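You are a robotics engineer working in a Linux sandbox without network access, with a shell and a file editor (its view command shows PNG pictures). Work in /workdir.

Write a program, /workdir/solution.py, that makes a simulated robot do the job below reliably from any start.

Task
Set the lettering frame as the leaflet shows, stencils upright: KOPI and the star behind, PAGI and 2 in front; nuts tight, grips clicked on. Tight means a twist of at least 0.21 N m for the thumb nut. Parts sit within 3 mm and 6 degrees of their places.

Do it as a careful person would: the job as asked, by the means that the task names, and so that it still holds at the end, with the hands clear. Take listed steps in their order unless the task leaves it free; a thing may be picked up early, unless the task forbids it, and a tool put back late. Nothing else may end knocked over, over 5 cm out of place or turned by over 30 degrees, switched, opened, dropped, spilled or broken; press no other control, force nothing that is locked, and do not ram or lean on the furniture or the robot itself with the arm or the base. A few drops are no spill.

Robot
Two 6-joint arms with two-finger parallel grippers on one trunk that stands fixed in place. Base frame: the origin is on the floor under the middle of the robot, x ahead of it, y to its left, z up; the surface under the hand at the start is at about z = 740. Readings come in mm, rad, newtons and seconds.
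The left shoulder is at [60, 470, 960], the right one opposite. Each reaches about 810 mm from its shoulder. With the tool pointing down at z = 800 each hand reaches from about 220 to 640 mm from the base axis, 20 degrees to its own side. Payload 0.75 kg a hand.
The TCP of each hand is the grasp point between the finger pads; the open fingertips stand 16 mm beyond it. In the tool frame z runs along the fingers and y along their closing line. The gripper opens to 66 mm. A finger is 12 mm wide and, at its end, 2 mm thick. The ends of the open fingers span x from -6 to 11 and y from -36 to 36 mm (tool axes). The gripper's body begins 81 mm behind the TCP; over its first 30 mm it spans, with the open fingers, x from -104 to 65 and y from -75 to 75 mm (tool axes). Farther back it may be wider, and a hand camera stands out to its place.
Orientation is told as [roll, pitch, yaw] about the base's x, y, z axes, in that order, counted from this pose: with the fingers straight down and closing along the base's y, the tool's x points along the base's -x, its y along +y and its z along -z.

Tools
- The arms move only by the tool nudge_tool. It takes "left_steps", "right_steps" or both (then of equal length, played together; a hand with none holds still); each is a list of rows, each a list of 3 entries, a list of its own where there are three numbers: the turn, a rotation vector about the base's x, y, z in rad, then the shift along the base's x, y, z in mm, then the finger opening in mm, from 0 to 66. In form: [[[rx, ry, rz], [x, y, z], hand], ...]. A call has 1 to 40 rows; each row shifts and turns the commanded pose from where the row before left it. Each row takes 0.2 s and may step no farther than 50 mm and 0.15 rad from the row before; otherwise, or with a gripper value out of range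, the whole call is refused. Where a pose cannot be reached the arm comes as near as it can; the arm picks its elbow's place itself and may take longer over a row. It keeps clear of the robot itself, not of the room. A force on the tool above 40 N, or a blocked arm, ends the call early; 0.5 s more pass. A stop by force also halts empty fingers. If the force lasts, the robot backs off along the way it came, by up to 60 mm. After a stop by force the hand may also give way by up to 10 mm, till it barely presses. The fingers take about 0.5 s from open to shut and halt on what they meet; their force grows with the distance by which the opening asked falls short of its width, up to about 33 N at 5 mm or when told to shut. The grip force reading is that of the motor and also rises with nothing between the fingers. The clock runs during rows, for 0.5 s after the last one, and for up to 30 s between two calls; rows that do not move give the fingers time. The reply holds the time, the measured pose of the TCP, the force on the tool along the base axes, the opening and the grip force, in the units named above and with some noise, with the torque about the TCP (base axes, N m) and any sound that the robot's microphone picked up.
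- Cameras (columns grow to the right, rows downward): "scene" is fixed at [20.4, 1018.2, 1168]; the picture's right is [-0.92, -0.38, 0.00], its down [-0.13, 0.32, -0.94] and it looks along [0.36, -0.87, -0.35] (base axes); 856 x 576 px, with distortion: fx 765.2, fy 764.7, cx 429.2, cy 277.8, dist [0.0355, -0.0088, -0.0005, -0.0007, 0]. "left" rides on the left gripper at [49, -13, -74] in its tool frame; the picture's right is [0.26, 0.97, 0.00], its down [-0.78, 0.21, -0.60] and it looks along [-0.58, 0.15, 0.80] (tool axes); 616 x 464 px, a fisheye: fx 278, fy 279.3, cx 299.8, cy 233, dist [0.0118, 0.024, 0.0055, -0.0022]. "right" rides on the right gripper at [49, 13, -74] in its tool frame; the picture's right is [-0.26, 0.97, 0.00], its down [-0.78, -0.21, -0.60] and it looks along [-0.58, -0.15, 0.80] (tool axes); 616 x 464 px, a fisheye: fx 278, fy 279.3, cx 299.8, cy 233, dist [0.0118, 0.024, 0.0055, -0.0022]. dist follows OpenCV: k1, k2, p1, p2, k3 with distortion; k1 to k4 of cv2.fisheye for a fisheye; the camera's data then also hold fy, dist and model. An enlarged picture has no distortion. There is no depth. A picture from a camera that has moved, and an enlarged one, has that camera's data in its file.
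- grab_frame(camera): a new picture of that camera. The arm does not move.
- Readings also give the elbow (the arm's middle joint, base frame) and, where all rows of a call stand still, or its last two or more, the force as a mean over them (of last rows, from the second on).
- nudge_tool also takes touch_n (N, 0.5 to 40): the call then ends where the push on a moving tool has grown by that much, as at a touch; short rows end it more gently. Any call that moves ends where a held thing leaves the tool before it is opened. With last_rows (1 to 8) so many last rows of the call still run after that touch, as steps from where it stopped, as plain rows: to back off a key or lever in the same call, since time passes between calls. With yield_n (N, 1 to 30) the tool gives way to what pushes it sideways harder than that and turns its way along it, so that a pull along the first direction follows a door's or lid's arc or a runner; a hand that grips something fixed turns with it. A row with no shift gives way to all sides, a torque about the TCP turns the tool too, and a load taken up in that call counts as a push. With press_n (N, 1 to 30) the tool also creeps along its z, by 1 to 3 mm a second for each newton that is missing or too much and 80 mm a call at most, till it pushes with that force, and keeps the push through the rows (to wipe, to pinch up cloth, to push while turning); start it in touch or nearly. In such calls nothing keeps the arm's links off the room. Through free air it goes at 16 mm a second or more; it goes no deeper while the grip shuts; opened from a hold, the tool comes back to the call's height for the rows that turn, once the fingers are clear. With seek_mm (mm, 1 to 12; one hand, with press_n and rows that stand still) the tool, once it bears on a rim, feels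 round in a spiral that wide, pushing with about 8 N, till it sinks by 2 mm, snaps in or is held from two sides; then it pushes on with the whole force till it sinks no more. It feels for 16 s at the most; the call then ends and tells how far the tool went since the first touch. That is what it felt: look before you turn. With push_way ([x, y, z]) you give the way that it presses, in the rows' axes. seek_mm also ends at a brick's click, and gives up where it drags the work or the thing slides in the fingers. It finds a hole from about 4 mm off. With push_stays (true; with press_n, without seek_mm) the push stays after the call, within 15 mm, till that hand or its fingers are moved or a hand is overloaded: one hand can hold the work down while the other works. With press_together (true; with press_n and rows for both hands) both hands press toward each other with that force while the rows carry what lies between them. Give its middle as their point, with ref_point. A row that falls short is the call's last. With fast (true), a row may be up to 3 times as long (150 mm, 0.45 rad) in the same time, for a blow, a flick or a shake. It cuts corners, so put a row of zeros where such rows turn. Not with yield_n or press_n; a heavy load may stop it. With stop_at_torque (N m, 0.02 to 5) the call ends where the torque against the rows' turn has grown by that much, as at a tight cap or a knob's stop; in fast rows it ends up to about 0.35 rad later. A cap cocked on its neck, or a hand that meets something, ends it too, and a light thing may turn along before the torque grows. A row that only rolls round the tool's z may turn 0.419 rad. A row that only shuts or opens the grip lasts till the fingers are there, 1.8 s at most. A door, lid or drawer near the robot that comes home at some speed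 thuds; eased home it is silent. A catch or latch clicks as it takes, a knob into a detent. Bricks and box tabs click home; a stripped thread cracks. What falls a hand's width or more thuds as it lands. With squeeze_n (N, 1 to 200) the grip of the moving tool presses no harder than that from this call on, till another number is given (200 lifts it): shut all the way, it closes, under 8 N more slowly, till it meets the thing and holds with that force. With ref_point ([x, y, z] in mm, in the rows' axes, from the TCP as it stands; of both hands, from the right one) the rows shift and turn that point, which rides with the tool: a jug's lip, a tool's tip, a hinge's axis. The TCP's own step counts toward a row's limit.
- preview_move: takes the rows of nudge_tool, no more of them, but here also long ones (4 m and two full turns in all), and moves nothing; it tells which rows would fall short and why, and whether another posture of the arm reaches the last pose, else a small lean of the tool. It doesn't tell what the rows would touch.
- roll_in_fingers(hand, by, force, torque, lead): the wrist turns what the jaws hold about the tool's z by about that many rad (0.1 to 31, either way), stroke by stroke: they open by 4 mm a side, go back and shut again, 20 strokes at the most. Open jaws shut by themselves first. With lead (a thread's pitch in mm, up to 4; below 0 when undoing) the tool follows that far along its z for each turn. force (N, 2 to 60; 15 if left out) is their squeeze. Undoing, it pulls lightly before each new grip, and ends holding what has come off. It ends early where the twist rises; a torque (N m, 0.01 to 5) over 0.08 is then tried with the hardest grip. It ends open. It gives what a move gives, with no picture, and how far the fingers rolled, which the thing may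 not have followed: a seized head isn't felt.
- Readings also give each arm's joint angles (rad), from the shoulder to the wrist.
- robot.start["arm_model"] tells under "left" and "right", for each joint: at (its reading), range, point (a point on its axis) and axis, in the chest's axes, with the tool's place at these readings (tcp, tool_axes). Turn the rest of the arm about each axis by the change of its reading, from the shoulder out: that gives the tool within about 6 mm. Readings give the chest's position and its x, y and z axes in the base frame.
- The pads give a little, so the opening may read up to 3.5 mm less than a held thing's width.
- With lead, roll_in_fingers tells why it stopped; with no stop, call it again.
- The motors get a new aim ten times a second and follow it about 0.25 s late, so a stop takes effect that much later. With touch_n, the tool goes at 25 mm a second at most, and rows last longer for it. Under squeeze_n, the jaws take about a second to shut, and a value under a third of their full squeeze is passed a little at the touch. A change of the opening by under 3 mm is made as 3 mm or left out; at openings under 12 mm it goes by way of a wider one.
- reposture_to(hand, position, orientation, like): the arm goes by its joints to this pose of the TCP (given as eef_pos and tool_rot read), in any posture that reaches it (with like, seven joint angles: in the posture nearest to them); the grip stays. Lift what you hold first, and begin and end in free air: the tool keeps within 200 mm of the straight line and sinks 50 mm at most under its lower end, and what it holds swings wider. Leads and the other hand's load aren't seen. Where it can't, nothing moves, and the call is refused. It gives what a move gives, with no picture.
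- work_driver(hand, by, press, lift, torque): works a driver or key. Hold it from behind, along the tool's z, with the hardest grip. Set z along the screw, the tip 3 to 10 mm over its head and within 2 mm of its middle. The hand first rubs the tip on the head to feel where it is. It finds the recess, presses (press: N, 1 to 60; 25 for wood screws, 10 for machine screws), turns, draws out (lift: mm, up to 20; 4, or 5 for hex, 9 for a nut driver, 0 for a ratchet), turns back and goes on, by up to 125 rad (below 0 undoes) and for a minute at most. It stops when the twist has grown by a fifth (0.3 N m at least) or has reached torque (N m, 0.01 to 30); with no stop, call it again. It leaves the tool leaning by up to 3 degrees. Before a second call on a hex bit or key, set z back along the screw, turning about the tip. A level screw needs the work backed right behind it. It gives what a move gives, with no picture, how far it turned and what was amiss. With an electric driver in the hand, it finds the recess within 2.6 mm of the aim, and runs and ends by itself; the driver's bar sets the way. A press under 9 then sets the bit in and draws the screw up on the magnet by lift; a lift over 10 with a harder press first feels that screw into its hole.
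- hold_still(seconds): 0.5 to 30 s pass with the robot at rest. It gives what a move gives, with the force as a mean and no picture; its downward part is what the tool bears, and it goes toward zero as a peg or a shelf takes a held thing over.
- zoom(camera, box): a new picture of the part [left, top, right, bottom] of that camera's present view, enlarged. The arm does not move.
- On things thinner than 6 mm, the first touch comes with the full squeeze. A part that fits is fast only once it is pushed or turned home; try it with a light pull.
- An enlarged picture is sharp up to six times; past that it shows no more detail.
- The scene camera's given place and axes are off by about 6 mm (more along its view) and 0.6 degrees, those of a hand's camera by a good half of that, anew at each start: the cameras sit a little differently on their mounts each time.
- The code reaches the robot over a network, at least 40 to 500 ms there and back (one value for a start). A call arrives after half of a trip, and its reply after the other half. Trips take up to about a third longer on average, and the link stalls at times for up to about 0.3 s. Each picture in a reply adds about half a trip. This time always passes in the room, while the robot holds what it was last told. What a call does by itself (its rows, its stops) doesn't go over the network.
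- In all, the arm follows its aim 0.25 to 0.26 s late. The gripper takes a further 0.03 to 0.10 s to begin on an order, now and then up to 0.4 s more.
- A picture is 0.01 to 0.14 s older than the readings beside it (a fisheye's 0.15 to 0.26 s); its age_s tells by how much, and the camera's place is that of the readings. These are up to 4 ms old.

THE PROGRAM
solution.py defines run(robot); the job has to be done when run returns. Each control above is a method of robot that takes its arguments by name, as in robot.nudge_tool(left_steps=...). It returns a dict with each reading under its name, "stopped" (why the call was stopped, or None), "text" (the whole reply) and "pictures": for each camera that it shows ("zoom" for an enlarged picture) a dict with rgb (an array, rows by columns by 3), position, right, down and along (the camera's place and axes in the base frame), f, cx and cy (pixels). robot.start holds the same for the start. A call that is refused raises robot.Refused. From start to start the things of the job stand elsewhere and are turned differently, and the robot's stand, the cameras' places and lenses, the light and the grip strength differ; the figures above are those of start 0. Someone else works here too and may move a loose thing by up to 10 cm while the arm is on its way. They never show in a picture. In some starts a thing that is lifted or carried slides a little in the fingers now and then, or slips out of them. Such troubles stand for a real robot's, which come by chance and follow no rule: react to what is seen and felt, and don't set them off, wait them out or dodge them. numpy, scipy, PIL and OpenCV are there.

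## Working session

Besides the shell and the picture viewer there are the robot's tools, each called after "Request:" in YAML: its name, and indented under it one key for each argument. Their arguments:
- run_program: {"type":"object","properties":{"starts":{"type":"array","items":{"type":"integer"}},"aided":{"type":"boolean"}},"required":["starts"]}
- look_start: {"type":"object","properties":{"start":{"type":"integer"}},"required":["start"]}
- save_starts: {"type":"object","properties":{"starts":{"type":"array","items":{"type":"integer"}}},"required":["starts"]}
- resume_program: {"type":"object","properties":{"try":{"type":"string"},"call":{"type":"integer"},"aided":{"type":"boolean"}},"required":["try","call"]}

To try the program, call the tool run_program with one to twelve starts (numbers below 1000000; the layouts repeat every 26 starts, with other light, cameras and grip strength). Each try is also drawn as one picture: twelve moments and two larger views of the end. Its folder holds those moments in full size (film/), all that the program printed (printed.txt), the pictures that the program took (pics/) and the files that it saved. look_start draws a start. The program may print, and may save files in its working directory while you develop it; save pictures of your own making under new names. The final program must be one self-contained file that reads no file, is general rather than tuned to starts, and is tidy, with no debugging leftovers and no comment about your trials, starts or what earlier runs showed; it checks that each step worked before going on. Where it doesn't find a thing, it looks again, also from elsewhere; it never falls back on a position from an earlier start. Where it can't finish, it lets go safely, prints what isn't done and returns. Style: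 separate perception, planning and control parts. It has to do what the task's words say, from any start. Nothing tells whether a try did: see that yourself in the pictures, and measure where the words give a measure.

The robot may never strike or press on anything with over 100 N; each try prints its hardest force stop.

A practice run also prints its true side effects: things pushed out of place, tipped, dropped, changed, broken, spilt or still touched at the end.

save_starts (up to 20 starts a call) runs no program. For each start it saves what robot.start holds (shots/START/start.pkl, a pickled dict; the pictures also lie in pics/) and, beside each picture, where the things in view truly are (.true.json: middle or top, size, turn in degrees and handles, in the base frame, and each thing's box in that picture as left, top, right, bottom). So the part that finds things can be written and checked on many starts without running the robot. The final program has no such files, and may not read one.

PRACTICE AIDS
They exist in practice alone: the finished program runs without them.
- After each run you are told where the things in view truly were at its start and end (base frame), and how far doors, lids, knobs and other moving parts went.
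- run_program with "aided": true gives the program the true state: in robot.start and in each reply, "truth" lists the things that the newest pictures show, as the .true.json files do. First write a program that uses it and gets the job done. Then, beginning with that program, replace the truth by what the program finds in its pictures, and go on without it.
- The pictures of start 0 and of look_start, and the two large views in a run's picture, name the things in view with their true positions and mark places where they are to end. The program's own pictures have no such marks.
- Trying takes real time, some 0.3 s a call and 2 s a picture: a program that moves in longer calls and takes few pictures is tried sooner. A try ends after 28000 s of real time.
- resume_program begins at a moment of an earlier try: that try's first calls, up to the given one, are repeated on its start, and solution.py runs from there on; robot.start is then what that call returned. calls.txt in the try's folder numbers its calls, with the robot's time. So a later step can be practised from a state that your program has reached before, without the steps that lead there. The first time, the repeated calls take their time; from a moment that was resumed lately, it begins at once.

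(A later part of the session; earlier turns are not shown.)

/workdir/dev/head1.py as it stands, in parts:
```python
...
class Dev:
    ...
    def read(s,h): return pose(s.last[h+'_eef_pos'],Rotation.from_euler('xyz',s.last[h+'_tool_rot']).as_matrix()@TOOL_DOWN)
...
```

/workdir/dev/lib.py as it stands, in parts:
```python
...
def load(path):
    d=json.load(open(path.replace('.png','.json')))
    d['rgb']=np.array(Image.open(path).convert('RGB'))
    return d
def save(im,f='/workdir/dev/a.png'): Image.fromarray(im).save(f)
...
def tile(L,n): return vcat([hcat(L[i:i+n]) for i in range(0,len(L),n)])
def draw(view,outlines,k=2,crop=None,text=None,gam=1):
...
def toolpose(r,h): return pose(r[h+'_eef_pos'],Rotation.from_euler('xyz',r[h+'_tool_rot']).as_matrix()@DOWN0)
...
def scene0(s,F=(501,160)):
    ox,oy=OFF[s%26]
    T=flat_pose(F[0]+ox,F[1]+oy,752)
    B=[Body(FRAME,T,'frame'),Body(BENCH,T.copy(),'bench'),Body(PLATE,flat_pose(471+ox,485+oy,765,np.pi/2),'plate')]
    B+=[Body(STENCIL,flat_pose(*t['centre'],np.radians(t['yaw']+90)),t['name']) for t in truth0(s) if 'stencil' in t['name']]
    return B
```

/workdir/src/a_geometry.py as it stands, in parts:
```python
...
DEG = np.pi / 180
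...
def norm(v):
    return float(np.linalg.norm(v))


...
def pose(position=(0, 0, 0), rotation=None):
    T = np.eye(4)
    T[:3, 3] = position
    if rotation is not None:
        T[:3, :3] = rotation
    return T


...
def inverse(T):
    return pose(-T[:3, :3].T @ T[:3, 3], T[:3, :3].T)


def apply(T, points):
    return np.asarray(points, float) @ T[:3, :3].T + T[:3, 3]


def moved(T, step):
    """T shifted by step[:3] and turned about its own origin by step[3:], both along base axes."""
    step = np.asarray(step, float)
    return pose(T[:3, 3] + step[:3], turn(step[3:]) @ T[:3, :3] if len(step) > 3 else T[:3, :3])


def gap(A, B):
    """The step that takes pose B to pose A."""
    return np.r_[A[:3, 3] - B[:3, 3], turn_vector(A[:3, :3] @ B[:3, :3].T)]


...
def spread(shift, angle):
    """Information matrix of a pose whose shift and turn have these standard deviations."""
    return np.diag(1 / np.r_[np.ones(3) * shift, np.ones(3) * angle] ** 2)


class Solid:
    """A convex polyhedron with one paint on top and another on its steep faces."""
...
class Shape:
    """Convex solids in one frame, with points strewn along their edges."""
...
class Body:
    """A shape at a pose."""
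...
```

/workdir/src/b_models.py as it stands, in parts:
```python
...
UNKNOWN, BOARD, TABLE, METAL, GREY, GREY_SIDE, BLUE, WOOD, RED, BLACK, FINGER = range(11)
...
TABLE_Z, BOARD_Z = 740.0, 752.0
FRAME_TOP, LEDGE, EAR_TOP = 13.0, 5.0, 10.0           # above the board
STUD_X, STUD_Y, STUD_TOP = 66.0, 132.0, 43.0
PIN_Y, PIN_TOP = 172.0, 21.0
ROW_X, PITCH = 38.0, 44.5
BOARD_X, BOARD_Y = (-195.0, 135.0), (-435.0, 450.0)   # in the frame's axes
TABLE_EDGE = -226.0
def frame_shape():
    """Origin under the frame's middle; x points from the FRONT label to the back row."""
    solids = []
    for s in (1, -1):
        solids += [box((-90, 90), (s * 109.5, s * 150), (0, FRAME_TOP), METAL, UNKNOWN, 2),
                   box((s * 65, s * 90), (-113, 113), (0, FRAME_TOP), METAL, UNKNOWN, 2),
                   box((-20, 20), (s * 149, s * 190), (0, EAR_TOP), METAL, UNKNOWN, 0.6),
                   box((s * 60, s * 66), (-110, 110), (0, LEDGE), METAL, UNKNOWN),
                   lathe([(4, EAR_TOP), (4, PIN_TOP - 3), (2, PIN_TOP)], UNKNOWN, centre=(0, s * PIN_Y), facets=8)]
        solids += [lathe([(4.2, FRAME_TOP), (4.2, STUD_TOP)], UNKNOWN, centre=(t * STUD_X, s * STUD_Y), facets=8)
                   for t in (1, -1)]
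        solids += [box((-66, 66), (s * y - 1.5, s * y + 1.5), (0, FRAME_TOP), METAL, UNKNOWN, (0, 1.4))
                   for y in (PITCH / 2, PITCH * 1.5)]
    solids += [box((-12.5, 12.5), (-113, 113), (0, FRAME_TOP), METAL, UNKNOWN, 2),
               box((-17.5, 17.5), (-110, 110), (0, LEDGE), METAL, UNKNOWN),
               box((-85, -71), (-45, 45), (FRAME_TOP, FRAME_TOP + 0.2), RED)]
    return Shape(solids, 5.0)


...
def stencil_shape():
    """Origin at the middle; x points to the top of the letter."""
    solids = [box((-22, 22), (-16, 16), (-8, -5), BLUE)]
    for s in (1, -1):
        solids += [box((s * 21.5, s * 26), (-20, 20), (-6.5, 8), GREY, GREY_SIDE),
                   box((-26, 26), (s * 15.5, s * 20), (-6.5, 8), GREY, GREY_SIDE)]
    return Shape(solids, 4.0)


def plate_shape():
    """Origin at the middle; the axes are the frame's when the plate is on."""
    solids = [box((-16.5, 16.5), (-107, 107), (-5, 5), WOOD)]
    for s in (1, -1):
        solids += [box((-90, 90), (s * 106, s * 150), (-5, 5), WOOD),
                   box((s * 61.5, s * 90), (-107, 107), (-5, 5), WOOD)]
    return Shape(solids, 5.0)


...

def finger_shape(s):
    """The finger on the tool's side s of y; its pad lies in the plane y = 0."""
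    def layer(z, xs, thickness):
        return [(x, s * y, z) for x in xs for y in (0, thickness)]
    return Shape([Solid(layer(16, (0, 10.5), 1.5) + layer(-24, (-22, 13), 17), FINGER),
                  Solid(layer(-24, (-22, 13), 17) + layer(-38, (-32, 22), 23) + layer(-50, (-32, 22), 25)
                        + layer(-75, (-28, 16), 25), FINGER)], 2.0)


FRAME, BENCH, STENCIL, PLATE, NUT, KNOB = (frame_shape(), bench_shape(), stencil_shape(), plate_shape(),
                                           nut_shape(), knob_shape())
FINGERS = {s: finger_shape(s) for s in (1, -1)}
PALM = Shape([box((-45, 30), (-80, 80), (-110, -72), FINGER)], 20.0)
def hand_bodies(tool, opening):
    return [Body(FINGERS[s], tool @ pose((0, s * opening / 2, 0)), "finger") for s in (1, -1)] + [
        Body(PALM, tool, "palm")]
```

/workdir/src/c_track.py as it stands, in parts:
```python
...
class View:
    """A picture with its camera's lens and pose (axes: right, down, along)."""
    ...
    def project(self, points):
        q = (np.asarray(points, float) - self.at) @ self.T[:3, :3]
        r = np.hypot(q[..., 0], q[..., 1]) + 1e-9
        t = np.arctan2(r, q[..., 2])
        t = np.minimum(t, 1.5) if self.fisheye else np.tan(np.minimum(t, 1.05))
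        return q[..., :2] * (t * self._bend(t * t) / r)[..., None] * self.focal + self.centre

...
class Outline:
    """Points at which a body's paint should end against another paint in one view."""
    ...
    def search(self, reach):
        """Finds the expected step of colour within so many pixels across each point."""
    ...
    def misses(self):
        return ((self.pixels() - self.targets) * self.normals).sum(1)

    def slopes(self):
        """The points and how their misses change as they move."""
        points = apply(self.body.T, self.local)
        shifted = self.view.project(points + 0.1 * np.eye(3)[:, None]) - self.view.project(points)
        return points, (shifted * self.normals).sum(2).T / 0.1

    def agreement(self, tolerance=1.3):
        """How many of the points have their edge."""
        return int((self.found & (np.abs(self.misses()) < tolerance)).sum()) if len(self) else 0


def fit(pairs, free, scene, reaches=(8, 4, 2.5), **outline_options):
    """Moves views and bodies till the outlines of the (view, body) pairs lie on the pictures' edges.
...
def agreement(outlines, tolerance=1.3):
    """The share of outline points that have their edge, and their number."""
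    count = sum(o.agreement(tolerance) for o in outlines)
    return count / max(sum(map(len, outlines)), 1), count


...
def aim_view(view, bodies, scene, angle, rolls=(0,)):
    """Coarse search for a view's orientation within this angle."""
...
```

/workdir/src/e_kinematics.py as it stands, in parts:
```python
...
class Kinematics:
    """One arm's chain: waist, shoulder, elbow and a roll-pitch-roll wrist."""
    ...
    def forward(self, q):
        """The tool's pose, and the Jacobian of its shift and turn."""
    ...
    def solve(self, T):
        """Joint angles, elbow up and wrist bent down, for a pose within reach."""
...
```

```bash
cd /workdir; python3 - <<'E'
s=open('src/b_models.py').read()
s=s.replace("13.0, 5.0, 10.0","13.0, 6.0, 10.5").replace("ROW_X, PITCH = 38.0, 44.5","ROW_X, PITCH = 39.0, 44.45")
s=s.replace("(-435.0, 450.0)","(-450.0, 450.0)").replace("43.0\n","44.0\n")
s=s.replace("(s * 65, s * 90), (-113","(s * 65.5, s * 90), (-113").replace("(-17.5, 17.5)","(-18, 18)")
s=s.replace("(-6.5, 8)","(-6, 8)").replace("(-8, -5), BLUE","(-8, -4.7), BLUE").replace("(-5, 5), WOOD","(-4.3, 5), WOOD")
open('src/b_models.py','w').write(s)
E
cat > dev/errs.py <<'E'
exec(open('/workdir/dev/lib.py').read())
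out={}
for run,s in (('007_start26',26),('007_start7',7),('007_start4',4)):
    scene=scene0(s);D=[];ims=[]
    st=pickle.load(open(f'shots/{s%26}/start.pkl','rb'))
    for e in pickle.load(open(f'runs/{run}/log.pkl','rb')):
        if 'pic' not in e or 'model' not in e['pic']: continue
        v=View(e['pic']);h=e['h'];tool=toolpose(e['read'],h);M=inverse(tool)@v.T;op=e['read'][h+'_opening']
        def sync(): v.hand=hand_bodies(v.T@inverse(M),op)
        best=None
        for tr in range(2):
            v.T=v.told.copy()
            if tr==1:
                if not D or D[-1]['h']!=h: break
                v.T=moved(tool,np.median([d['g'] for d in D if d['h']==h],0))@M
            sync();aim_view(v,scene,scene,(8,3)[tr]*DEG,np.array([-4,-2,0,2,4])*DEG/(1+tr))
            sync();fit([(v,b) for b in scene],[(v,spread(8,4*DEG))],scene,(8,5));sync()
            o,c=fit([(v,b) for b in scene],[(v,spread(8,4*DEG))],scene,(5,4,2.5));sync()
            a,n=agreement(o)
            if best is None or a>best[0]: best=(a,n,v.T,o,c)
        a,n,v.T,o,c=best
        g=gap(v.T@inverse(M),tool);q=np.array(e['read'][h+'_joint angles'])[[0,1,3,4,5,6]]
        if s==7: print(s,h[0],q,'lag',gap(tool,e['cmd'])[:3].round(1),'err',g[:3].round(1),(g[3:]/DEG).round(1),round(a,2),n,np.sqrt(np.diag(c[0]))[:3].round(1))
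        if a>.5: D.append(dict(h=h,q=q,g=g,T=v.T,told=v.told,tool=tool,cov=c[0],a=a,read=e['read'],cmd=e['cmd'],pic=e['pic']))
        ims.append((a,draw(v,o,1.2,text=f'{a:.2f}')))
    out[s]=D;print(s,len(D),len(ims))
    if s==7: save(tile([i for a,i in sorted(ims,key=lambda t:t[0])[:4]],2))
pickle.dump(out,open('dev/errs.pkl','wb'))
E
python3 dev/errs.py
```

```text
26 49 49
7 l [ 0.45  0.69  1.12  0.02  1.34 -0.11] lag [-4.7  3.7  4.2] err [ 4.9  2.6 -0.5] [ 2.6 -0.2 -2.2] 0.92 391 [0.5 0.3 0.3]
7 l [ 0.45  0.71  1.1   0.03  1.35 -0.11] lag [-2.6  0.5  0.5] err [ 5.   1.7 -0.5] [ 2.5 -0.3 -2.3] 0.91 379 [0.5 0.3 0.3]
7 l [0.7  0.76 0.96 0.02 1.43 0.07] lag [-4.   1.1  1.2] err [ 5.8  1.1 -1. ] [ 2.5 -0.7 -2.2] 0.67 357 [0.4 0.3 0.2]
7 l [ 0.55  0.45  1.7  -0.19  0.8   0.72] lag [-4.6  2.1 -5.7] err [3.6 3.  0.5] [ 2.6  0.4 -2.7] 0.79 297 [0.3 0.3 0.2]
7 l [ 0.71  0.56  1.46  0.11  0.89 -0.33] lag [-3.6  4.5  1.9] err [ 4.9 -0.5 -1.6] [ 2.4 -1.2 -2.4] 0.88 511 [0.3 0.3 0.4]
7 l [ 0.71  0.56  1.45  0.11  0.89 -0.33] lag [-4.1  3.9  1.7] err [ 4.6 -0.4 -1.6] [ 2.4 -1.2 -2.6] 0.87 512 [0.3 0.3 0.4]
7 l [ 0.75  0.95  0.77  0.03  1.18 -0.03] lag [-4.2  4.  -0.4] err [ 5.2  0.3 -1.1] [ 2.7 -1.1 -1.8] 0.52 271 [0.4 0.3 0.3]
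7 l [0.69 0.76 1.04 0.   1.35 0.99] lag [ -4.1   1.8 -10.2] err [ 4.2  4.8 -1.1] [ 2.3 -0.2 -2.3] 0.8 314 [0.3 0.3 0.4]
7 l [ 0.73  0.59  1.46 -0.82  0.76  1.38] lag [ -3.    1.9 -10.5] err [4.  0.8 3.7] [ 2.9 -0.3 -1.7] 0.84 252 [0.6 0.5 0.5]
7 l [ 0.74  0.59  1.46 -0.81  0.77  1.37] lag [ -4.5   0.1 -10.6] err [4.1 0.6 3.8] [ 2.9 -0.4 -1.8] 0.85 257 [0.5 0.5 0.5]
7 l [ 0.72  0.61  1.23  0.02  1.32 -0.68] lag [-2.9  2.8  2.8] err [ 5.6 -0.8 -1.4] [ 2.2 -1.2 -2.3] 0.86 678 [0.4 0.3 0.4]
7 l [ 0.51  0.56  1.38  0.02  1.23 -0.52] lag [-3.6  2.3 -5.4] err [ 5.6  0.1 -0.9] [ 2.5 -0.4 -2.5] 0.9 270 [0.6 0.4 0.3]
7 l [0.42 0.62 1.37 0.01 1.15 0.48] lag [-5.7  2.3  4.2] err [ 3.4  4.4 -0.6] [ 2.4  0.2 -2.6] 0.92 350 [0.3 0.2 0.2]
7 l [0.42 0.64 1.36 0.01 1.14 0.47] lag [-2.9  3.  -3.8] err [ 3.6  4.2 -0.6] [ 2.4  0.2 -2.6] 0.92 321 [0.3 0.2 0.2]
7 l [ 0.64  0.73  1.11  0.47  1.   -1.03] lag [-5.   3.5 -0.3] err [ 2.3 -3.  -2.5] [ 2.3 -1.7 -2. ] 0.64 285 [0.4 0.3 0.4]
7 l [ 0.89  0.98  0.8  -0.41  1.01  0.94] lag [-4.6  2.7 -0.7] err [4.6 2.1 2.3] [ 2.7 -1.  -1.6] 0.73 470 [0.3 0.2 0.2]
7 l [ 0.83  0.52  1.6  -0.26  0.56  0.47] lag [-3.6  4.5 -9.1] err [ 5.2 -0.2  0.8] [ 2.7 -1.1 -2.3] 0.81 419 [0.2 0.3 0.3]
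7 l [ 0.83  0.53  1.59 -0.25  0.55  0.46] lag [-3.9  2.4 -9.9] err [ 4.8 -0.1  0.3] [ 2.6 -1.1 -2.4] 0.81 427 [0.2 0.3 0.3]
7 l [ 0.47  0.58  1.36  0.55  1.02 -1.3 ] lag [-5.3  2.8  2.5] err [ 1.6 -3.  -2.6] [ 2.  -1.3 -1.9] 0.84 566 [0.4 0.3 0.4]
7 l [ 0.85  0.83  0.83 -0.01  1.47  1.14] lag [-3.7  2.5  2. ] err [ 4.5  5.5 -0.9] [ 2.1 -0.5 -2. ] 0.48 302 [0.5 0.4 0.4]
7 l [ 0.7   0.52  1.59  0.11  0.81 -0.29] lag [-4.8  3.5 -7.3] err [ 4.8  0.6 -1.3] [ 2.3 -1.  -2.5] 0.9 466 [0.3 0.3 0.3]
7 l [ 0.7   0.52  1.61  0.11  0.8  -0.29] lag [-5.6  5.8 -9.1] err [ 4.6  0.6 -1.3] [ 2.3 -1.  -2.6] 0.91 466 [0.3 0.3 0.3]
7 l [0.44 0.89 0.82 0.01 1.43 0.71] lag [-3.5  2.2  1.9] err [ 3.1  4.4 -0.5] [ 2.4  0.2 -2. ] 0.91 339 [0.4 0.2 0.2]
7 l [ 0.9   0.45  1.7  -0.9   0.71  1.5 ] lag [-4.5  2.3 -8.2] err [4.4 0.5 3.7] [ 2.7 -0.8 -1.8] 0.87 570 [0.3 0.3 0.4]
7 l [ 0.47  0.6   1.36  0.03  1.19 -0.3 ] lag [-4.7  3.3  3.2] err [ 5.6  1.  -0.8] [ 2.4 -0.5 -2.5] 0.92 308 [0.5 0.4 0.3]
7 l [ 0.47  0.6   1.36  0.03  1.19 -0.31] lag [-4.6  3.6  3.3] err [ 5.4  1.3 -0.8] [ 2.5 -0.3 -2.5] 0.92 331 [0.4 0.4 0.3]
7 l [ 0.41  0.26  1.85  0.11  0.81 -0.3 ] lag [-3.   3.2 -2.9] err [ 4.8  0.8 -1.3] [ 2.7 -0.4 -2.7] 0.51 240 [0.8 0.4 0.6]
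7 l [0.39 0.89 0.78 0.02 1.47 0.37] lag [-6.8  0.5  0.7] err [3.6 3.6 0. ] [ 2.4 -0.2 -2.1] 0.83 324 [0.5 0.3 0.2]
7 l [ 0.79  0.58  1.51 -0.23  0.59  0.45] lag [ -6.    2.5 -10.7] err [4.7 0.1 0.2] [ 2.7 -1.  -2.3] 0.68 324 [0.2 0.3 0.4]
7 l [ 0.79  0.58  1.52 -0.23  0.58  0.45] lag [ -4.2   4.2 -12.1] err [ 4.5 -0.5  0.2] [ 2.7 -0.9 -2.4] 0.66 315 [0.2 0.3 0.4]
7 r [ 0.56  0.56  1.39 -0.01  0.95  0.09] lag [-2.4 -2.3 -1.4] err [ 4.7  1.5 -3.6] [ 1.1  0.8 -0.7] 0.93 821 [0.3 0.2 0.3]
7 r [ 0.56  0.56  1.39 -0.02  0.94  0.08] lag [-1.4 -0.8 -0.5] err [ 4.8  1.3 -3.5] [ 1.1  0.8 -0.7] 0.93 818 [0.3 0.2 0.3]
7 r [ 0.89  0.39  1.93 -1.03  0.79  1.89] lag [ 0.2 -0.9 -3.4] err [ 6.5 -6.6 -2.8] [ 0.4  0.8 -1. ] 0.88 838 [0.1 0.2 0.3]
7 r [ 0.45  0.67  1.31 -0.23  0.68  0.43] lag [-3.3 -2.  -3.3] err [ 6.7 -2.  -2.9] [ 1.1  0.5 -0.8] 0.92 452 [0.6 0.5 0.5]
7 r [ 0.2   0.62  1.4   0.83  0.91 -1.48] lag [-2.7 -0.1 -3.2] err [4.8 3.9 2.8] [ 1.5  0.2 -0.8] 0.88 613 [0.3 0.2 0.4]
7 r [ 0.19  0.64  1.38  0.82  0.92 -1.48] lag [-0.6 -2.6 -9.1] err [5.  3.9 2.7] [ 1.5  0.2 -0.8] 0.88 621 [0.3 0.2 0.3]
7 r [ 0.65  0.66  1.25  0.01  1.24 -0.14] lag [-2.9 -1.5 -0.4] err [ 2.   2.7 -4.8] [ 1.1  1.  -0.7] 0.89 709 [0.2 0.2 0.2]
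7 r [ 0.45  0.45  1.52  0.01  1.2  -0.04] lag [-1.3 -1.3 -9.2] err [ 3.3  2.  -4.3] [ 1.4  0.7 -0.7] 0.94 1048 [0.2 0.3 0.2]
7 r [0.45 0.8  0.94 0.   1.16 0.04] lag [-1.1 -4.1 -2. ] err [ 4.7  1.1 -3.5] [ 1.4  0.8 -0.4] 0.95 667 [0.6 0.2 0.3]
7 r [ 0.46  0.8   0.92 -0.    1.16  0.06] lag [ 0.9 -2.5  1.6] err [ 5.2  1.  -3.5] [ 1.3  0.8 -0.4] 0.96 652 [0.6 0.2 0.3]
7 r [ 0.64  0.55  1.44  0.26  1.05 -1.07] lag [  1.1  -2.  -12.2] err [ 0.   4.6 -2.2] [ 1.1  0.9 -0.7] 0.93 569 [0.3 0.2 0.2]
7 r [ 0.42  0.83  0.88  0.02  1.46 -1.4 ] lag [-2.1 -2.4 -2. ] err [-1.8  3.5 -4.6] [ 1.5  0.7 -0.4] 0.92 1162 [0.3 0.2 0.1]
7 r [ 0.34  0.55  1.45  0.26  1.02 -1.02] lag [ -2.8  -0.1 -12. ] err [ 2.6  4.5 -2.2] [ 1.4  0.5 -0.8] 0.9 1052 [0.2 0.2 0.2]
7 r [ 0.34  0.52  1.47  0.25  1.02 -1.01] lag [-3.7 -0.7 -1.3] err [ 2.5  4.7 -2.2] [ 1.4  0.6 -0.7] 0.91 1087 [0.2 0.2 0.2]
7 r [ 0.6   0.43  1.62  0.12  0.87 -0.38] lag [-2.5 -1.  -9.5] err [ 3.2  3.8 -2.8] [ 1.2  0.9 -0.8] 0.83 828 [0.2 0.3 0.2]
7 r [ 0.55  0.34  1.9   0.49  0.49 -0.83] lag [-2.5  0.6 -8.3] err [ 5.3  3.2 -1.1] [ 1.1  0.6 -1.1] 0.91 789 [0.2 0.2 0.2]
7 r [ 0.78  0.95  0.64  0.02  1.57 -0.95] lag [-0.9  0.2 -3.7] err [-2.   2.7 -4.8] [ 1.1  1.1 -0.1] 0.95 541 [0.4 0.2 0.2]
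7 r [ 0.78  0.95  0.64  0.02  1.57 -0.95] lag [ 0.3  0.6 -5.5] err [-1.9  2.7 -4.8] [ 1.   1.1 -0.1] 0.95 539 [0.4 0.2 0.2]
7 r [ 0.58  0.51  1.46  0.02  1.21 -0.91] lag [-2.5 -0.2 -9.8] err [-0.5  3.9 -4.5] [ 1.2  0.9 -0.8] 0.88 824 [0.3 0.2 0.2]
7 48 49
4 48 49
```

View /workdir/dev/a.png

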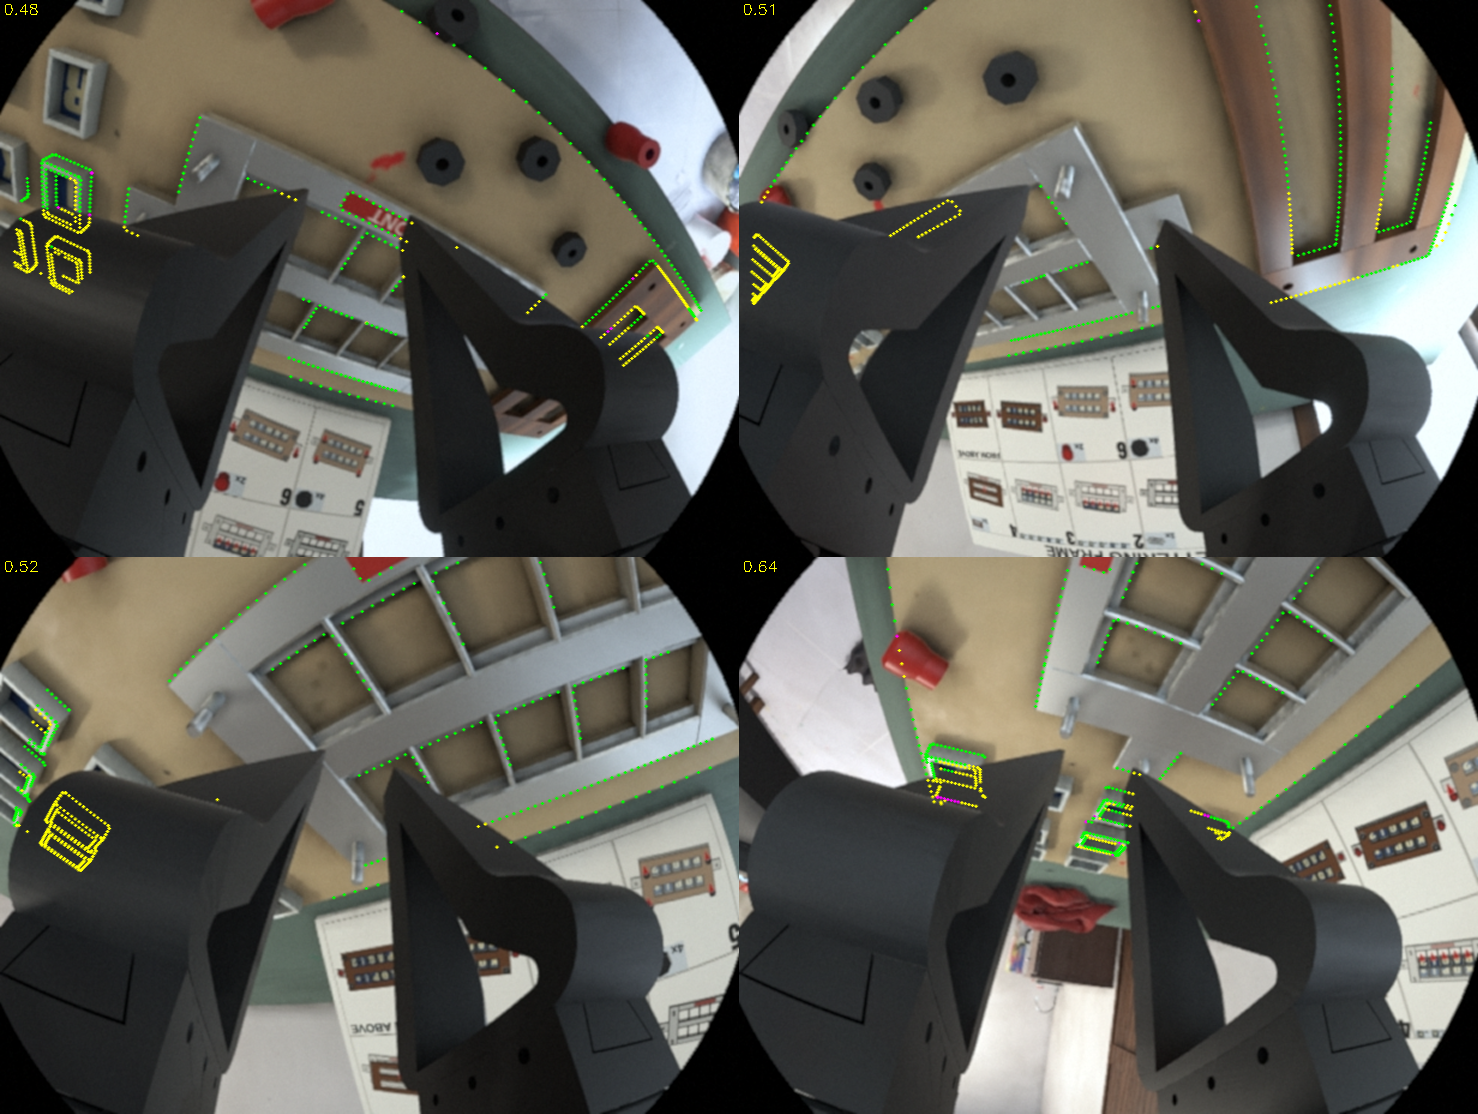

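```bash
cd /workdir; cat > dev/kinfit.py <<'E'
exec(open('/workdir/dev/lib.py').read())
out=pickle.load(open('dev/errs.pkl','rb'))
def skew(v): return np.array([[0,-v[2],v[1]],[v[2],0,-v[0]],[-v[1],v[0],0]])
def design(k,d,parts):
    q=d['q'];tool=d['tool'];T,J=k.forward(q);c=d['told'][:3,3]
    S=np.eye(6);S[:3,3:]=-skew(c-tool[:3,3])
    cols=[];pr=[]
    cols.append(S@J);pr+=[2*DEG]*6
    R=tool[:3,:3];cols.append(np.block([[R,np.zeros((3,3))],[np.zeros((3,3)),R]]));pr+=[3]*3+[.5*DEG]*3
    if 'base' in parts:
        B=np.eye(6);B[:3,3:]=-skew(c-k.shoulder);cols.append(B);pr+=[3]*3+[.3*DEG]*3
    if 'grav' in parts:
        tau=-J[2]/500  # lever arm of tool about each joint
        cols.append((S@J)*tau);pr+=[1*DEG]*6
    if 'gain' in parts:
        cols.append((S@J)*(q-np.array([.6,.6,1.3,0,1,0])));pr+=[.5*DEG]*6
    if 'lag' in parts:
        dq=np.linalg.lstsq(J,gap(d['cmd'],tool),rcond=None)[0]
        cols.append((S@J)*dq);pr+=[.5]*6
    if 'sign' in parts:
        dq=np.linalg.lstsq(J,gap(d['cmd'],tool),rcond=None)[0]
        cols.append((S@J)*np.tanh(dq/.003));pr+=[.3*DEG]*6
    return np.hstack(cols),np.array(pr)
for s,D in out.items():
  st=pickle.load(open(f'shots/{s%26}/start.pkl','rb'))
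  for h in ('left','right'):
    k=Kinematics(st['arm_model'][h],np.array(st['chest position']));E=[d for d in D if d['h']==h and d['a']>.6]
    for parts in ([],['base'],['base','grav'],['base','grav','gain'],['base','grav','lag'],['base','grav','sign']):
        A=[design(k,d,parts) for d in E];pr=A[0][1];A=[a[0] for a in A];y=[gap(d['T'],d['told']) for d in E]
        W=[np.linalg.inv(d['cov']+np.diag([.2**2]*3+[.001**2]*3)) for d in E]
        H=np.diag(1/pr**2)+sum(a.T@w@a for a,w in zip(A,W));g=sum(a.T@w@b for a,w,b in zip(A,W,y))
        x=np.linalg.solve(H,g)
        res=[]
        for a,w,b,d in zip(A,W,y,E):
            xx=np.linalg.solve(H-a.T@w@a,g-a.T@w@b);r=b-a@xx
            r[:3]+=np.cross(r[3:],d['tool'][:3,3]-d['told'][:3,3]);res.append(r)
        res=np.array(res)
        print(s,h[0],'+'.join(parts).ljust(16),'LOO rms',res[:,:3].std(0),res[:,3:].std(0)/DEG, end=' ')
        if parts==['base','grav']: print('\n     off',x[:6]/DEG,'mnt',x[6:9],x[9:12]/DEG,'base',x[12:15],x[15:18]/DEG,'grav',x[18:]/DEG)
        elif len(parts)==3: print(x[24:]/(DEG if parts[2]!='lag' else 1))
        else: print()
E
python3 dev/kinfit.py
```

```text
26 l                  LOO rms [0.89 1.71 0.89] [0.11 0.21 0.11] 
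26 l base             LOO rms [0.34 0.4  0.33] [0.08 0.09 0.06] 
26 l base+grav        LOO rms [0.33 0.4  0.31] [0.09 0.09 0.06] 
     off [ 0.26  0.05 -0.77 -0.39 -2.16  0.65] mnt [ 1.04 -1.71  0.57] [ 0.18 -0.15  0.05] base [-9.68  1.03  0.93] [-0.03  0.35 -0.01] grav [ 0.   -0.03  0.5   0.16 -0.61  0.  ]
26 l base+grav+gain   LOO rms [0.31 0.36 0.3 ] [0.08 0.1  0.06] [-0.05 -0.1  -0.03 -0.24  0.24 -0.02]
26 l base+grav+lag    LOO rms [0.34 0.37 0.32] [0.09 0.1  0.07] [ 0.03  0.   -0.02 -0.05 -0.05 -0.04]
26 l base+grav+sign   LOO rms [0.35 0.37 0.3 ] [0.09 0.09 0.07] [ 0.03  0.01 -0.    0.   -0.04  0.03]
26 r                  LOO rms [0.6  0.9  0.86] [0.17 0.26 0.16] 
26 r base             LOO rms [0.26 0.4  0.32] [0.09 0.11 0.13] 
26 r base+grav        LOO rms [0.27 0.39 0.33] [0.09 0.12 0.13] 
     off [-0.26  0.66 -0.45  0.73  2.08  0.7 ] mnt [ 1.18  1.48 -6.8 ] [ 0.19 -0.55 -0.01] base [ 7.71 -1.14  2.13] [-0.23 -0.17  0.02] grav [ 0.   -0.25  0.5  -0.39 -0.5   0.  ]
26 r base+grav+gain   LOO rms [0.27 0.41 0.33] [0.09 0.1  0.12] [ 0.15 -0.17 -0.14 -0.39 -0.11 -0.01]
26 r base+grav+lag    LOO rms [0.27 0.33 0.3 ] [0.09 0.12 0.14] [-0.04  0.02 -0.03 -0.13 -0.12 -0.13]
26 r base+grav+sign   LOO rms [0.32 0.4  0.37] [0.1  0.12 0.13] [ 0.01  0.02 -0.01 -0.03 -0.02  0.04]
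7 l                  LOO rms [0.51 0.62 0.55] [0.09 0.15 0.14] 
7 l base             LOO rms [0.36 0.36 0.28] [0.07 0.12 0.1 ] 
7 l base+grav        LOO rms [0.36 0.35 0.27] [0.07 0.12 0.1 ] 
     off [ 0.5   0.04  0.24 -1.79  0.35 -1.26] mnt [-3.31  2.52  0.7 ] [-0.49  0.3   0.05] base [ 2.85 -1.78  1.86] [ 0.22  0.08 -0.01] grav [ 0.   -0.19  0.12 -0.25 -0.47  0.  ]
7 l base+grav+gain   LOO rms [0.34 0.36 0.26] [0.07 0.12 0.11] [-0.1  -0.19  0.09 -0.2   0.07 -0.11]
7 l base+grav+lag    LOO rms [0.39 0.35 0.3 ] [0.07 0.11 0.09] [-0.03 -0.01 -0.01 -0.09 -0.05 -0.12]
7 l base+grav+sign   LOO rms [0.37 0.34 0.26] [0.09 0.12 0.12] [ 0.01 -0.   -0.01 -0.07 -0.03 -0.09]
7 r                  LOO rms [0.47 0.28 0.25] [0.07 0.09 0.11] 
7 r base             LOO rms [0.17 0.2  0.16] [0.05 0.06 0.09] 
7 r base+grav        LOO rms [0.18 0.2  0.14] [0.05 0.06 0.08] 
     off [-0.38  0.48 -0.29  1.61  0.07 -0.23] mnt [-4.17  0.3   5.29] [-0.05 -0.01 -0.07] base [ 0.18 -2.48  1.43] [ 0.06 -0.2  -0.01] grav [ 0.   -0.06  0.11 -0.54  0.1   0.  ]
7 r base+grav+gain   LOO rms [0.2  0.19 0.13] [0.05 0.06 0.08] [-0.03  0.01  0.1   0.12  0.1  -0.03]
7 r base+grav+lag    LOO rms [0.16 0.21 0.15] [0.05 0.07 0.06] [-0.03  0.01  0.   -0.09 -0.01 -0.01]
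7 r base+grav+sign   LOO rms [0.2  0.24 0.17] [0.06 0.06 0.07] [ 0.02  0.   -0.01 -0.03 -0.01  0.02]
4 l                  LOO rms [0.91 0.91 0.62] [0.11 0.18 0.08] 
4 l base             LOO rms [0.43 0.39 0.38] [0.09 0.1  0.08] 
4 l base+grav        LOO rms [0.42 0.38 0.39] [0.09 0.09 0.08] 
     off [-0.59 -0.27 -0.28  1.64 -1.4  -0.76] mnt [-4.25  1.36  5.76] [-0.29 -0.21  0.03] base [-6.48  0.77 -0.83] [-0.   0.1  0. ] grav [ 0.    0.22 -0.02 -0.73 -0.4   0.  ]
4 l base+grav+gain   LOO rms [0.4  0.39 0.38] [0.09 0.1  0.08] [-0.05 -0.14  0.03 -0.08  0.1  -0.06]
4 l base+grav+lag    LOO rms [0.42 0.38 0.42] [0.09 0.09 0.06] [ 0.    0.01 -0.02 -0.04 -0.04 -0.11]
4 l base+grav+sign   LOO rms [0.43 0.38 0.36] [0.09 0.1  0.07] [ 0.01  0.01 -0.02 -0.01 -0.   -0.05]
4 r                  LOO rms [0.49 0.4  0.81] [0.11 0.13 0.13] 
4 r base             LOO rms [0.38 0.38 0.46] [0.08 0.1  0.13] 
4 r base+grav        LOO rms [0.39 0.39 0.48] [0.09 0.1  0.13] 
     off [ 0.33  0.51  0.33 -0.82 -0.89 -1.74] mnt [-1.62  2.31  1.01] [-0.07  0.16 -0.16] base [-1.39  0.02  1.21] [-0.19 -0.56  0.01] grav [ 0.   -0.02 -0.16 -0.12  0.27 -0.  ]
4 r base+grav+gain   LOO rms [0.4  0.38 0.52] [0.11 0.09 0.14] [-0.07 -0.16 -0.12 -0.1   0.03 -0.03]
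4 r base+grav+lag    LOO rms [0.36 0.39 0.55] [0.09 0.11 0.13] [ 0.07 -0.01 -0.05 -0.09 -0.08 -0.13]
4 r base+grav+sign   LOO rms [0.4  0.42 0.5 ] [0.1  0.11 0.13] [ 0.01  0.01 -0.02  0.01  0.   -0.01]
```

```bash
cd /workdir; python3 - <<'E'
s=open('src/b_models.py').read()
a=s.index('def finger_shape');b=s.index('FRAME, BENCH')
s=s[:a]+'''def finger_layer(s, z, x0, x1, y0, y1):
    return [(x, s * y, z) for x in (x0, x1) for y in (y0, y1)]


def finger_shape(s, layers):
    """The finger on the tool's side s of y; its pad lies in the plane y = 0."""
    return Shape([Solid(finger_layer(s, *a) + finger_layer(s, *b), FINGER) for a, b in zip(layers, layers[1:])], 2.0)


# Cross-sections of a finger: z, then its span in x and in y.
FINGER_LAYERS = [(16, 0, 10.5, 0, 1.5), (-28, -23, 13, 1, 19), (-40, -30, 25, 2, 25), (-54, -30, 25, 2, 27),
                 (-78, -28, 20, 3, 27)]
'''+s[b:]
s=s.replace("finger_shape(s) for","finger_shape(s, FINGER_LAYERS) for")
open('src/b_models.py','w').write(s)
E
cat > dev/fing.py <<'E'
exec(open('/workdir/dev/lib.py').read())
out=pickle.load(open('dev/errs.pkl','rb'))
def wire(v,bodies,k=2,gam=.55):
    im=draw(v,[],k,gam=gam)
    for b in bodies:
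        for s in b.shape.solids:
            for a,c,_,_ in s.edges:
                p=(v.project(apply(b.T,np.linspace(a,c,12)))+.5)*k-.5
                cv2.polylines(im,[(p*16).astype(np.int32)],False,(0,255,0),1,cv2.LINE_AA,4)
    return im
if __name__=='__main__':
  ims=[]
  D=[d for d in out[7] if d['h']=='left']
  for op in (66,40,30,20):
    d=[d for d in D if abs(d['read']['left_opening']-op)<3][0];print(d['read']['left_opening'])
    v=View(d['pic']);M=inverse(d['tool'])@v.told;M=moved(M,np.r_[-3.31,2.52,.7,np.array([-.49,.3,.05])*DEG]);v.T=M
    ims.append(wire(v,hand_bodies(np.eye(4),d['read']['left_opening'])[:2],1.5))
  print(M)
  save(tile(ims,2))
E
python3 dev/fing.py
```

```text
66.1
40.0
29.9
20.0
[[  0.25  -0.78  -0.57  44.09]
 [  0.97   0.2    0.16 -10.76]
 [ -0.01  -0.59   0.8  -71.95]
 [  0.     0.     0.     1.  ]]
```

View /workdir/dev/a.png

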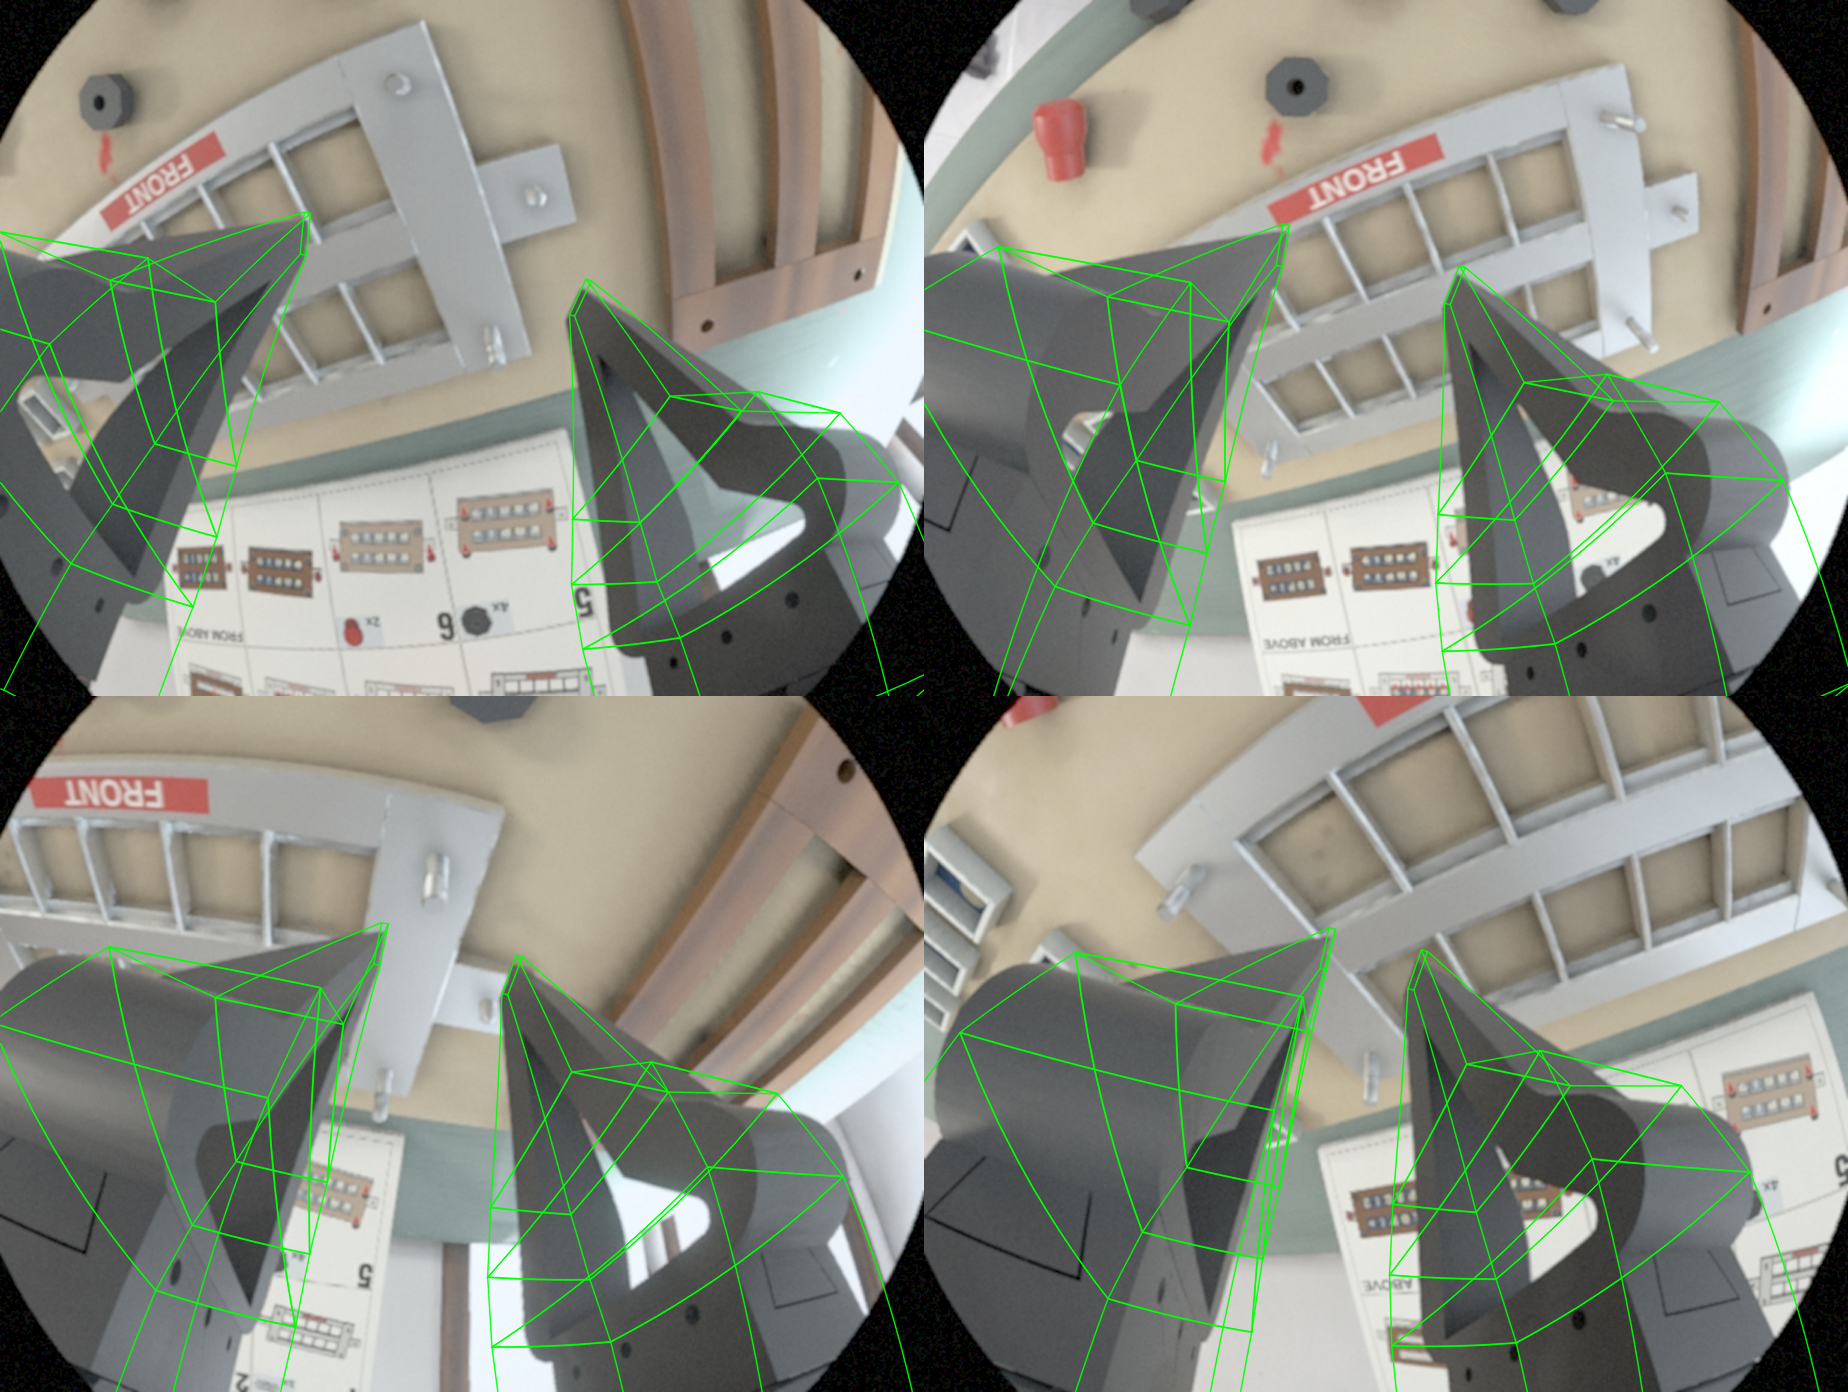

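```bash
cd /workdir; cat > dev/fingfit.py <<'E'
exec(open('/workdir/dev/lib.py').read())
src=open('dev/kinfit.py').read();exec(src[src.index('out=pickle'):src.index('for s,D in out')])
arms=[]
for s,D in out.items():
  st=pickle.load(open(f'shots/{s%26}/start.pkl','rb'))
  for h in ('left','right'):
    k=Kinematics(st['arm_model'][h],np.array(st['chest position']));E=[d for d in D if d['h']==h and d['a']>.6]
    A=[design(k,d,['base','grav']) for d in E];pr=A[0][1].copy();pr[6:9]=6;A=[a[0] for a in A];y=[gap(d['T'],d['told']) for d in E]
    W=[np.linalg.inv(d['cov']+np.diag([.2**2]*3+[.001**2]*3)) for d in E]
    H=np.diag(1/pr**2)+sum(a.T@w@a for a,w in zip(A,W));x=np.linalg.solve(H,sum(a.T@w@b for a,w,b in zip(A,W,y)))
    Ms=[inverse(d['tool'])@d['told'] for d in E];M=moved(Ms[0],np.mean([gap(m,Ms[0]) for m in Ms],0))
    C=np.linalg.inv(H)[6:12,6:12]
    views=[(View(d['pic']),d['read'][h+'_opening']) for d in E[:14]]
    arms.append(dict(s=s,h=h,told=M,M=moved(M,x[6:12]),M0=moved(M,x[6:12]),I=np.linalg.inv(C),views=views))
    print(s,h,'told',M[:3,3],'kin',arms[-1]['M'][:3,3],np.sqrt(np.diag(C))[:3],np.sqrt(np.diag(C))[3:]/DEG)
# vertices: [layer][xside][yside] -> x,y,z
V=np.array([[[[0,0,16],[0,1.5,16]],[[10.5,0,16],[10.5,1.5,16]]],[[[-19,4,-20],[-19,17,-20]],[[13,1,-20],[13,16,-20]]]],float)
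V0=V.copy()
for it,(reach,scale) in enumerate([(12,6),(8,4),(5,2),(3,1),(3,.7),(2.5,.6),(2.5,.5)]):
    shapes={}
    for s in (1,-1):
        pts=V.reshape(-1,3)*(1,s,1);shapes[s]=Shape([Solid(pts,FINGER)],1.0)
    N=24+6*len(arms);H=np.zeros((N,N));g=np.zeros(N);ms=[]
    for j,a in enumerate(arms):
        for v,op in a['views']:
            v.T=a['M'];v.hand=[Body(shapes[s],pose((0,s*op/2,0))) for s in (1,-1)]
            for s,b in zip((1,-1),v.hand):
                o=Outline(v,b,[],behind=METAL);o.search(reach)
                if not len(o): continue
                m=o.misses();pts,sl=o.slopes();loc=o.local*(1,s,1)
                w=o.found/(1+(m/scale)**2)**2*(loc[:,2]>-19.5);ms+=list(m[w>0])
                Vf=V.reshape(-1,3);J=np.zeros((len(m),30))
                best=np.full(len(m),1e9);Wt=np.zeros((len(m),8))
                for p,q in itertools.combinations(range(8),2):
                    d=Vf[q]-Vf[p];t=np.clip((loc-Vf[p])@d/(d@d),0,1);e=np.linalg.norm(Vf[p]+t[:,None]*d-loc,axis=1);u=e<best
                    best[u]=e[u];Wt[u]=0;Wt[u,p]=1-t[u];Wt[u,q]=t[u]
                J[:,:24]=(Wt[:,:,None]*(sl*(1,s,1))[:,None,:]).reshape(-1,24)
                J[:,24:]=-np.c_[sl,np.cross(pts-v.at,sl)]
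                ii=np.r_[np.arange(24),24+6*j+np.arange(6)]
                H[np.ix_(ii,ii)]+=J.T@(J*w[:,None])*.3;g[ii]+=J.T@(m*w)*.3
        ii=24+6*j+np.arange(6);H[np.ix_(ii,ii)]+=a['I'];g[ii]+=a['I']@gap(a['M'],a['M0'])
    pr=np.ones_like(V)/3**2;pr[1,...,2]=1e4;pr[0,...,2]=1e4;pr=pr.ravel()
    H[np.arange(24),np.arange(24)]+=pr;g[:24]+=pr*(V-V0).ravel()
    d=-np.linalg.solve(H,g);V+=d[:24].reshape(V.shape)
    for j,a in enumerate(arms): a['M']=moved(a['M'],d[24+6*j:30+6*j])
    print(it,np.median(np.abs(ms)),len(ms))
print(V.reshape(-1,3))
for a in arms: g=gap(a['M'],a['M0']);print(a['s'],a['h'],a['M'][:3,3],g[:3],g[3:]/DEG)
pickle.dump([(a['s'],a['h'],a['M']) for a in arms],open('dev/mounts.pkl','wb'))
E
python3 dev/fingfit.py
```

```text
26 left told [ 47.79 -13.13 -72.61] kin [ 48.82 -14.86 -72.03] [0.16 0.42 0.39] [0.03 0.03 0.48]
26 right told [ 48.94  12.1  -74.55] kin [ 50.11  13.61 -81.44] [0.18 0.43 0.41] [0.03 0.05 0.48]
7 left told [ 47.76 -13.14 -72.59] kin [ 44.45 -10.59 -71.89] [0.19 0.43 0.48] [0.03 0.04 0.48]
7 right told [ 49.    12.06 -74.52] kin [ 44.83  12.37 -69.15] [0.19 0.44 0.44] [0.03 0.04 0.48]
4 left told [ 47.74 -13.09 -72.65] kin [ 43.5  -11.73 -66.83] [0.19 0.43 0.41] [0.03 0.05 0.48]
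4 right told [ 48.98  11.98 -74.51] kin [ 47.35  14.34 -73.49] [0.2  0.45 0.51] [0.03 0.05 0.48]
0 2.1445355415257445 13017
1 0.30145478248440516 12933
2 0.21373069286246213 12567
3 0.1384736895555005 12864
4 0.117160797118702 12549
5 0.11602985858875749 12643
6 0.11798524856518375 13155
[[ -1.63   0.04  16.  ]
 [  0.     1.5   16.  ]
 [  8.4    0.13  16.  ]
 [  8.13   2.04  16.  ]
 [-14.37   3.54 -20.  ]
 [-19.    17.   -20.  ]
 [ 12.99   2.04 -20.  ]
 [ 15.47  17.46 -20.  ]]
26 left [ 48.75 -15.27 -72.6 ] [-0.07 -0.4  -0.58] [ 0.    0.02 -0.42]
26 right [ 50.38  13.53 -81.04] [ 0.27 -0.08  0.4 ] [-0.01 -0.01  0.09]
7 left [ 44.14 -10.67 -71.79] [-0.31 -0.08  0.1 ] [ 0.01 -0.   -0.56]
7 right [ 44.74  12.62 -69.19] [-0.09  0.25 -0.04] [-0.   -0.01  0.51]
4 left [ 43.43 -11.94 -65.92] [-0.06 -0.21  0.91] [-0.01 -0.05 -0.2 ]
4 right [ 47.48  14.19 -72.76] [ 0.13 -0.14  0.73] [ 0.   -0.03 -0.13]
```

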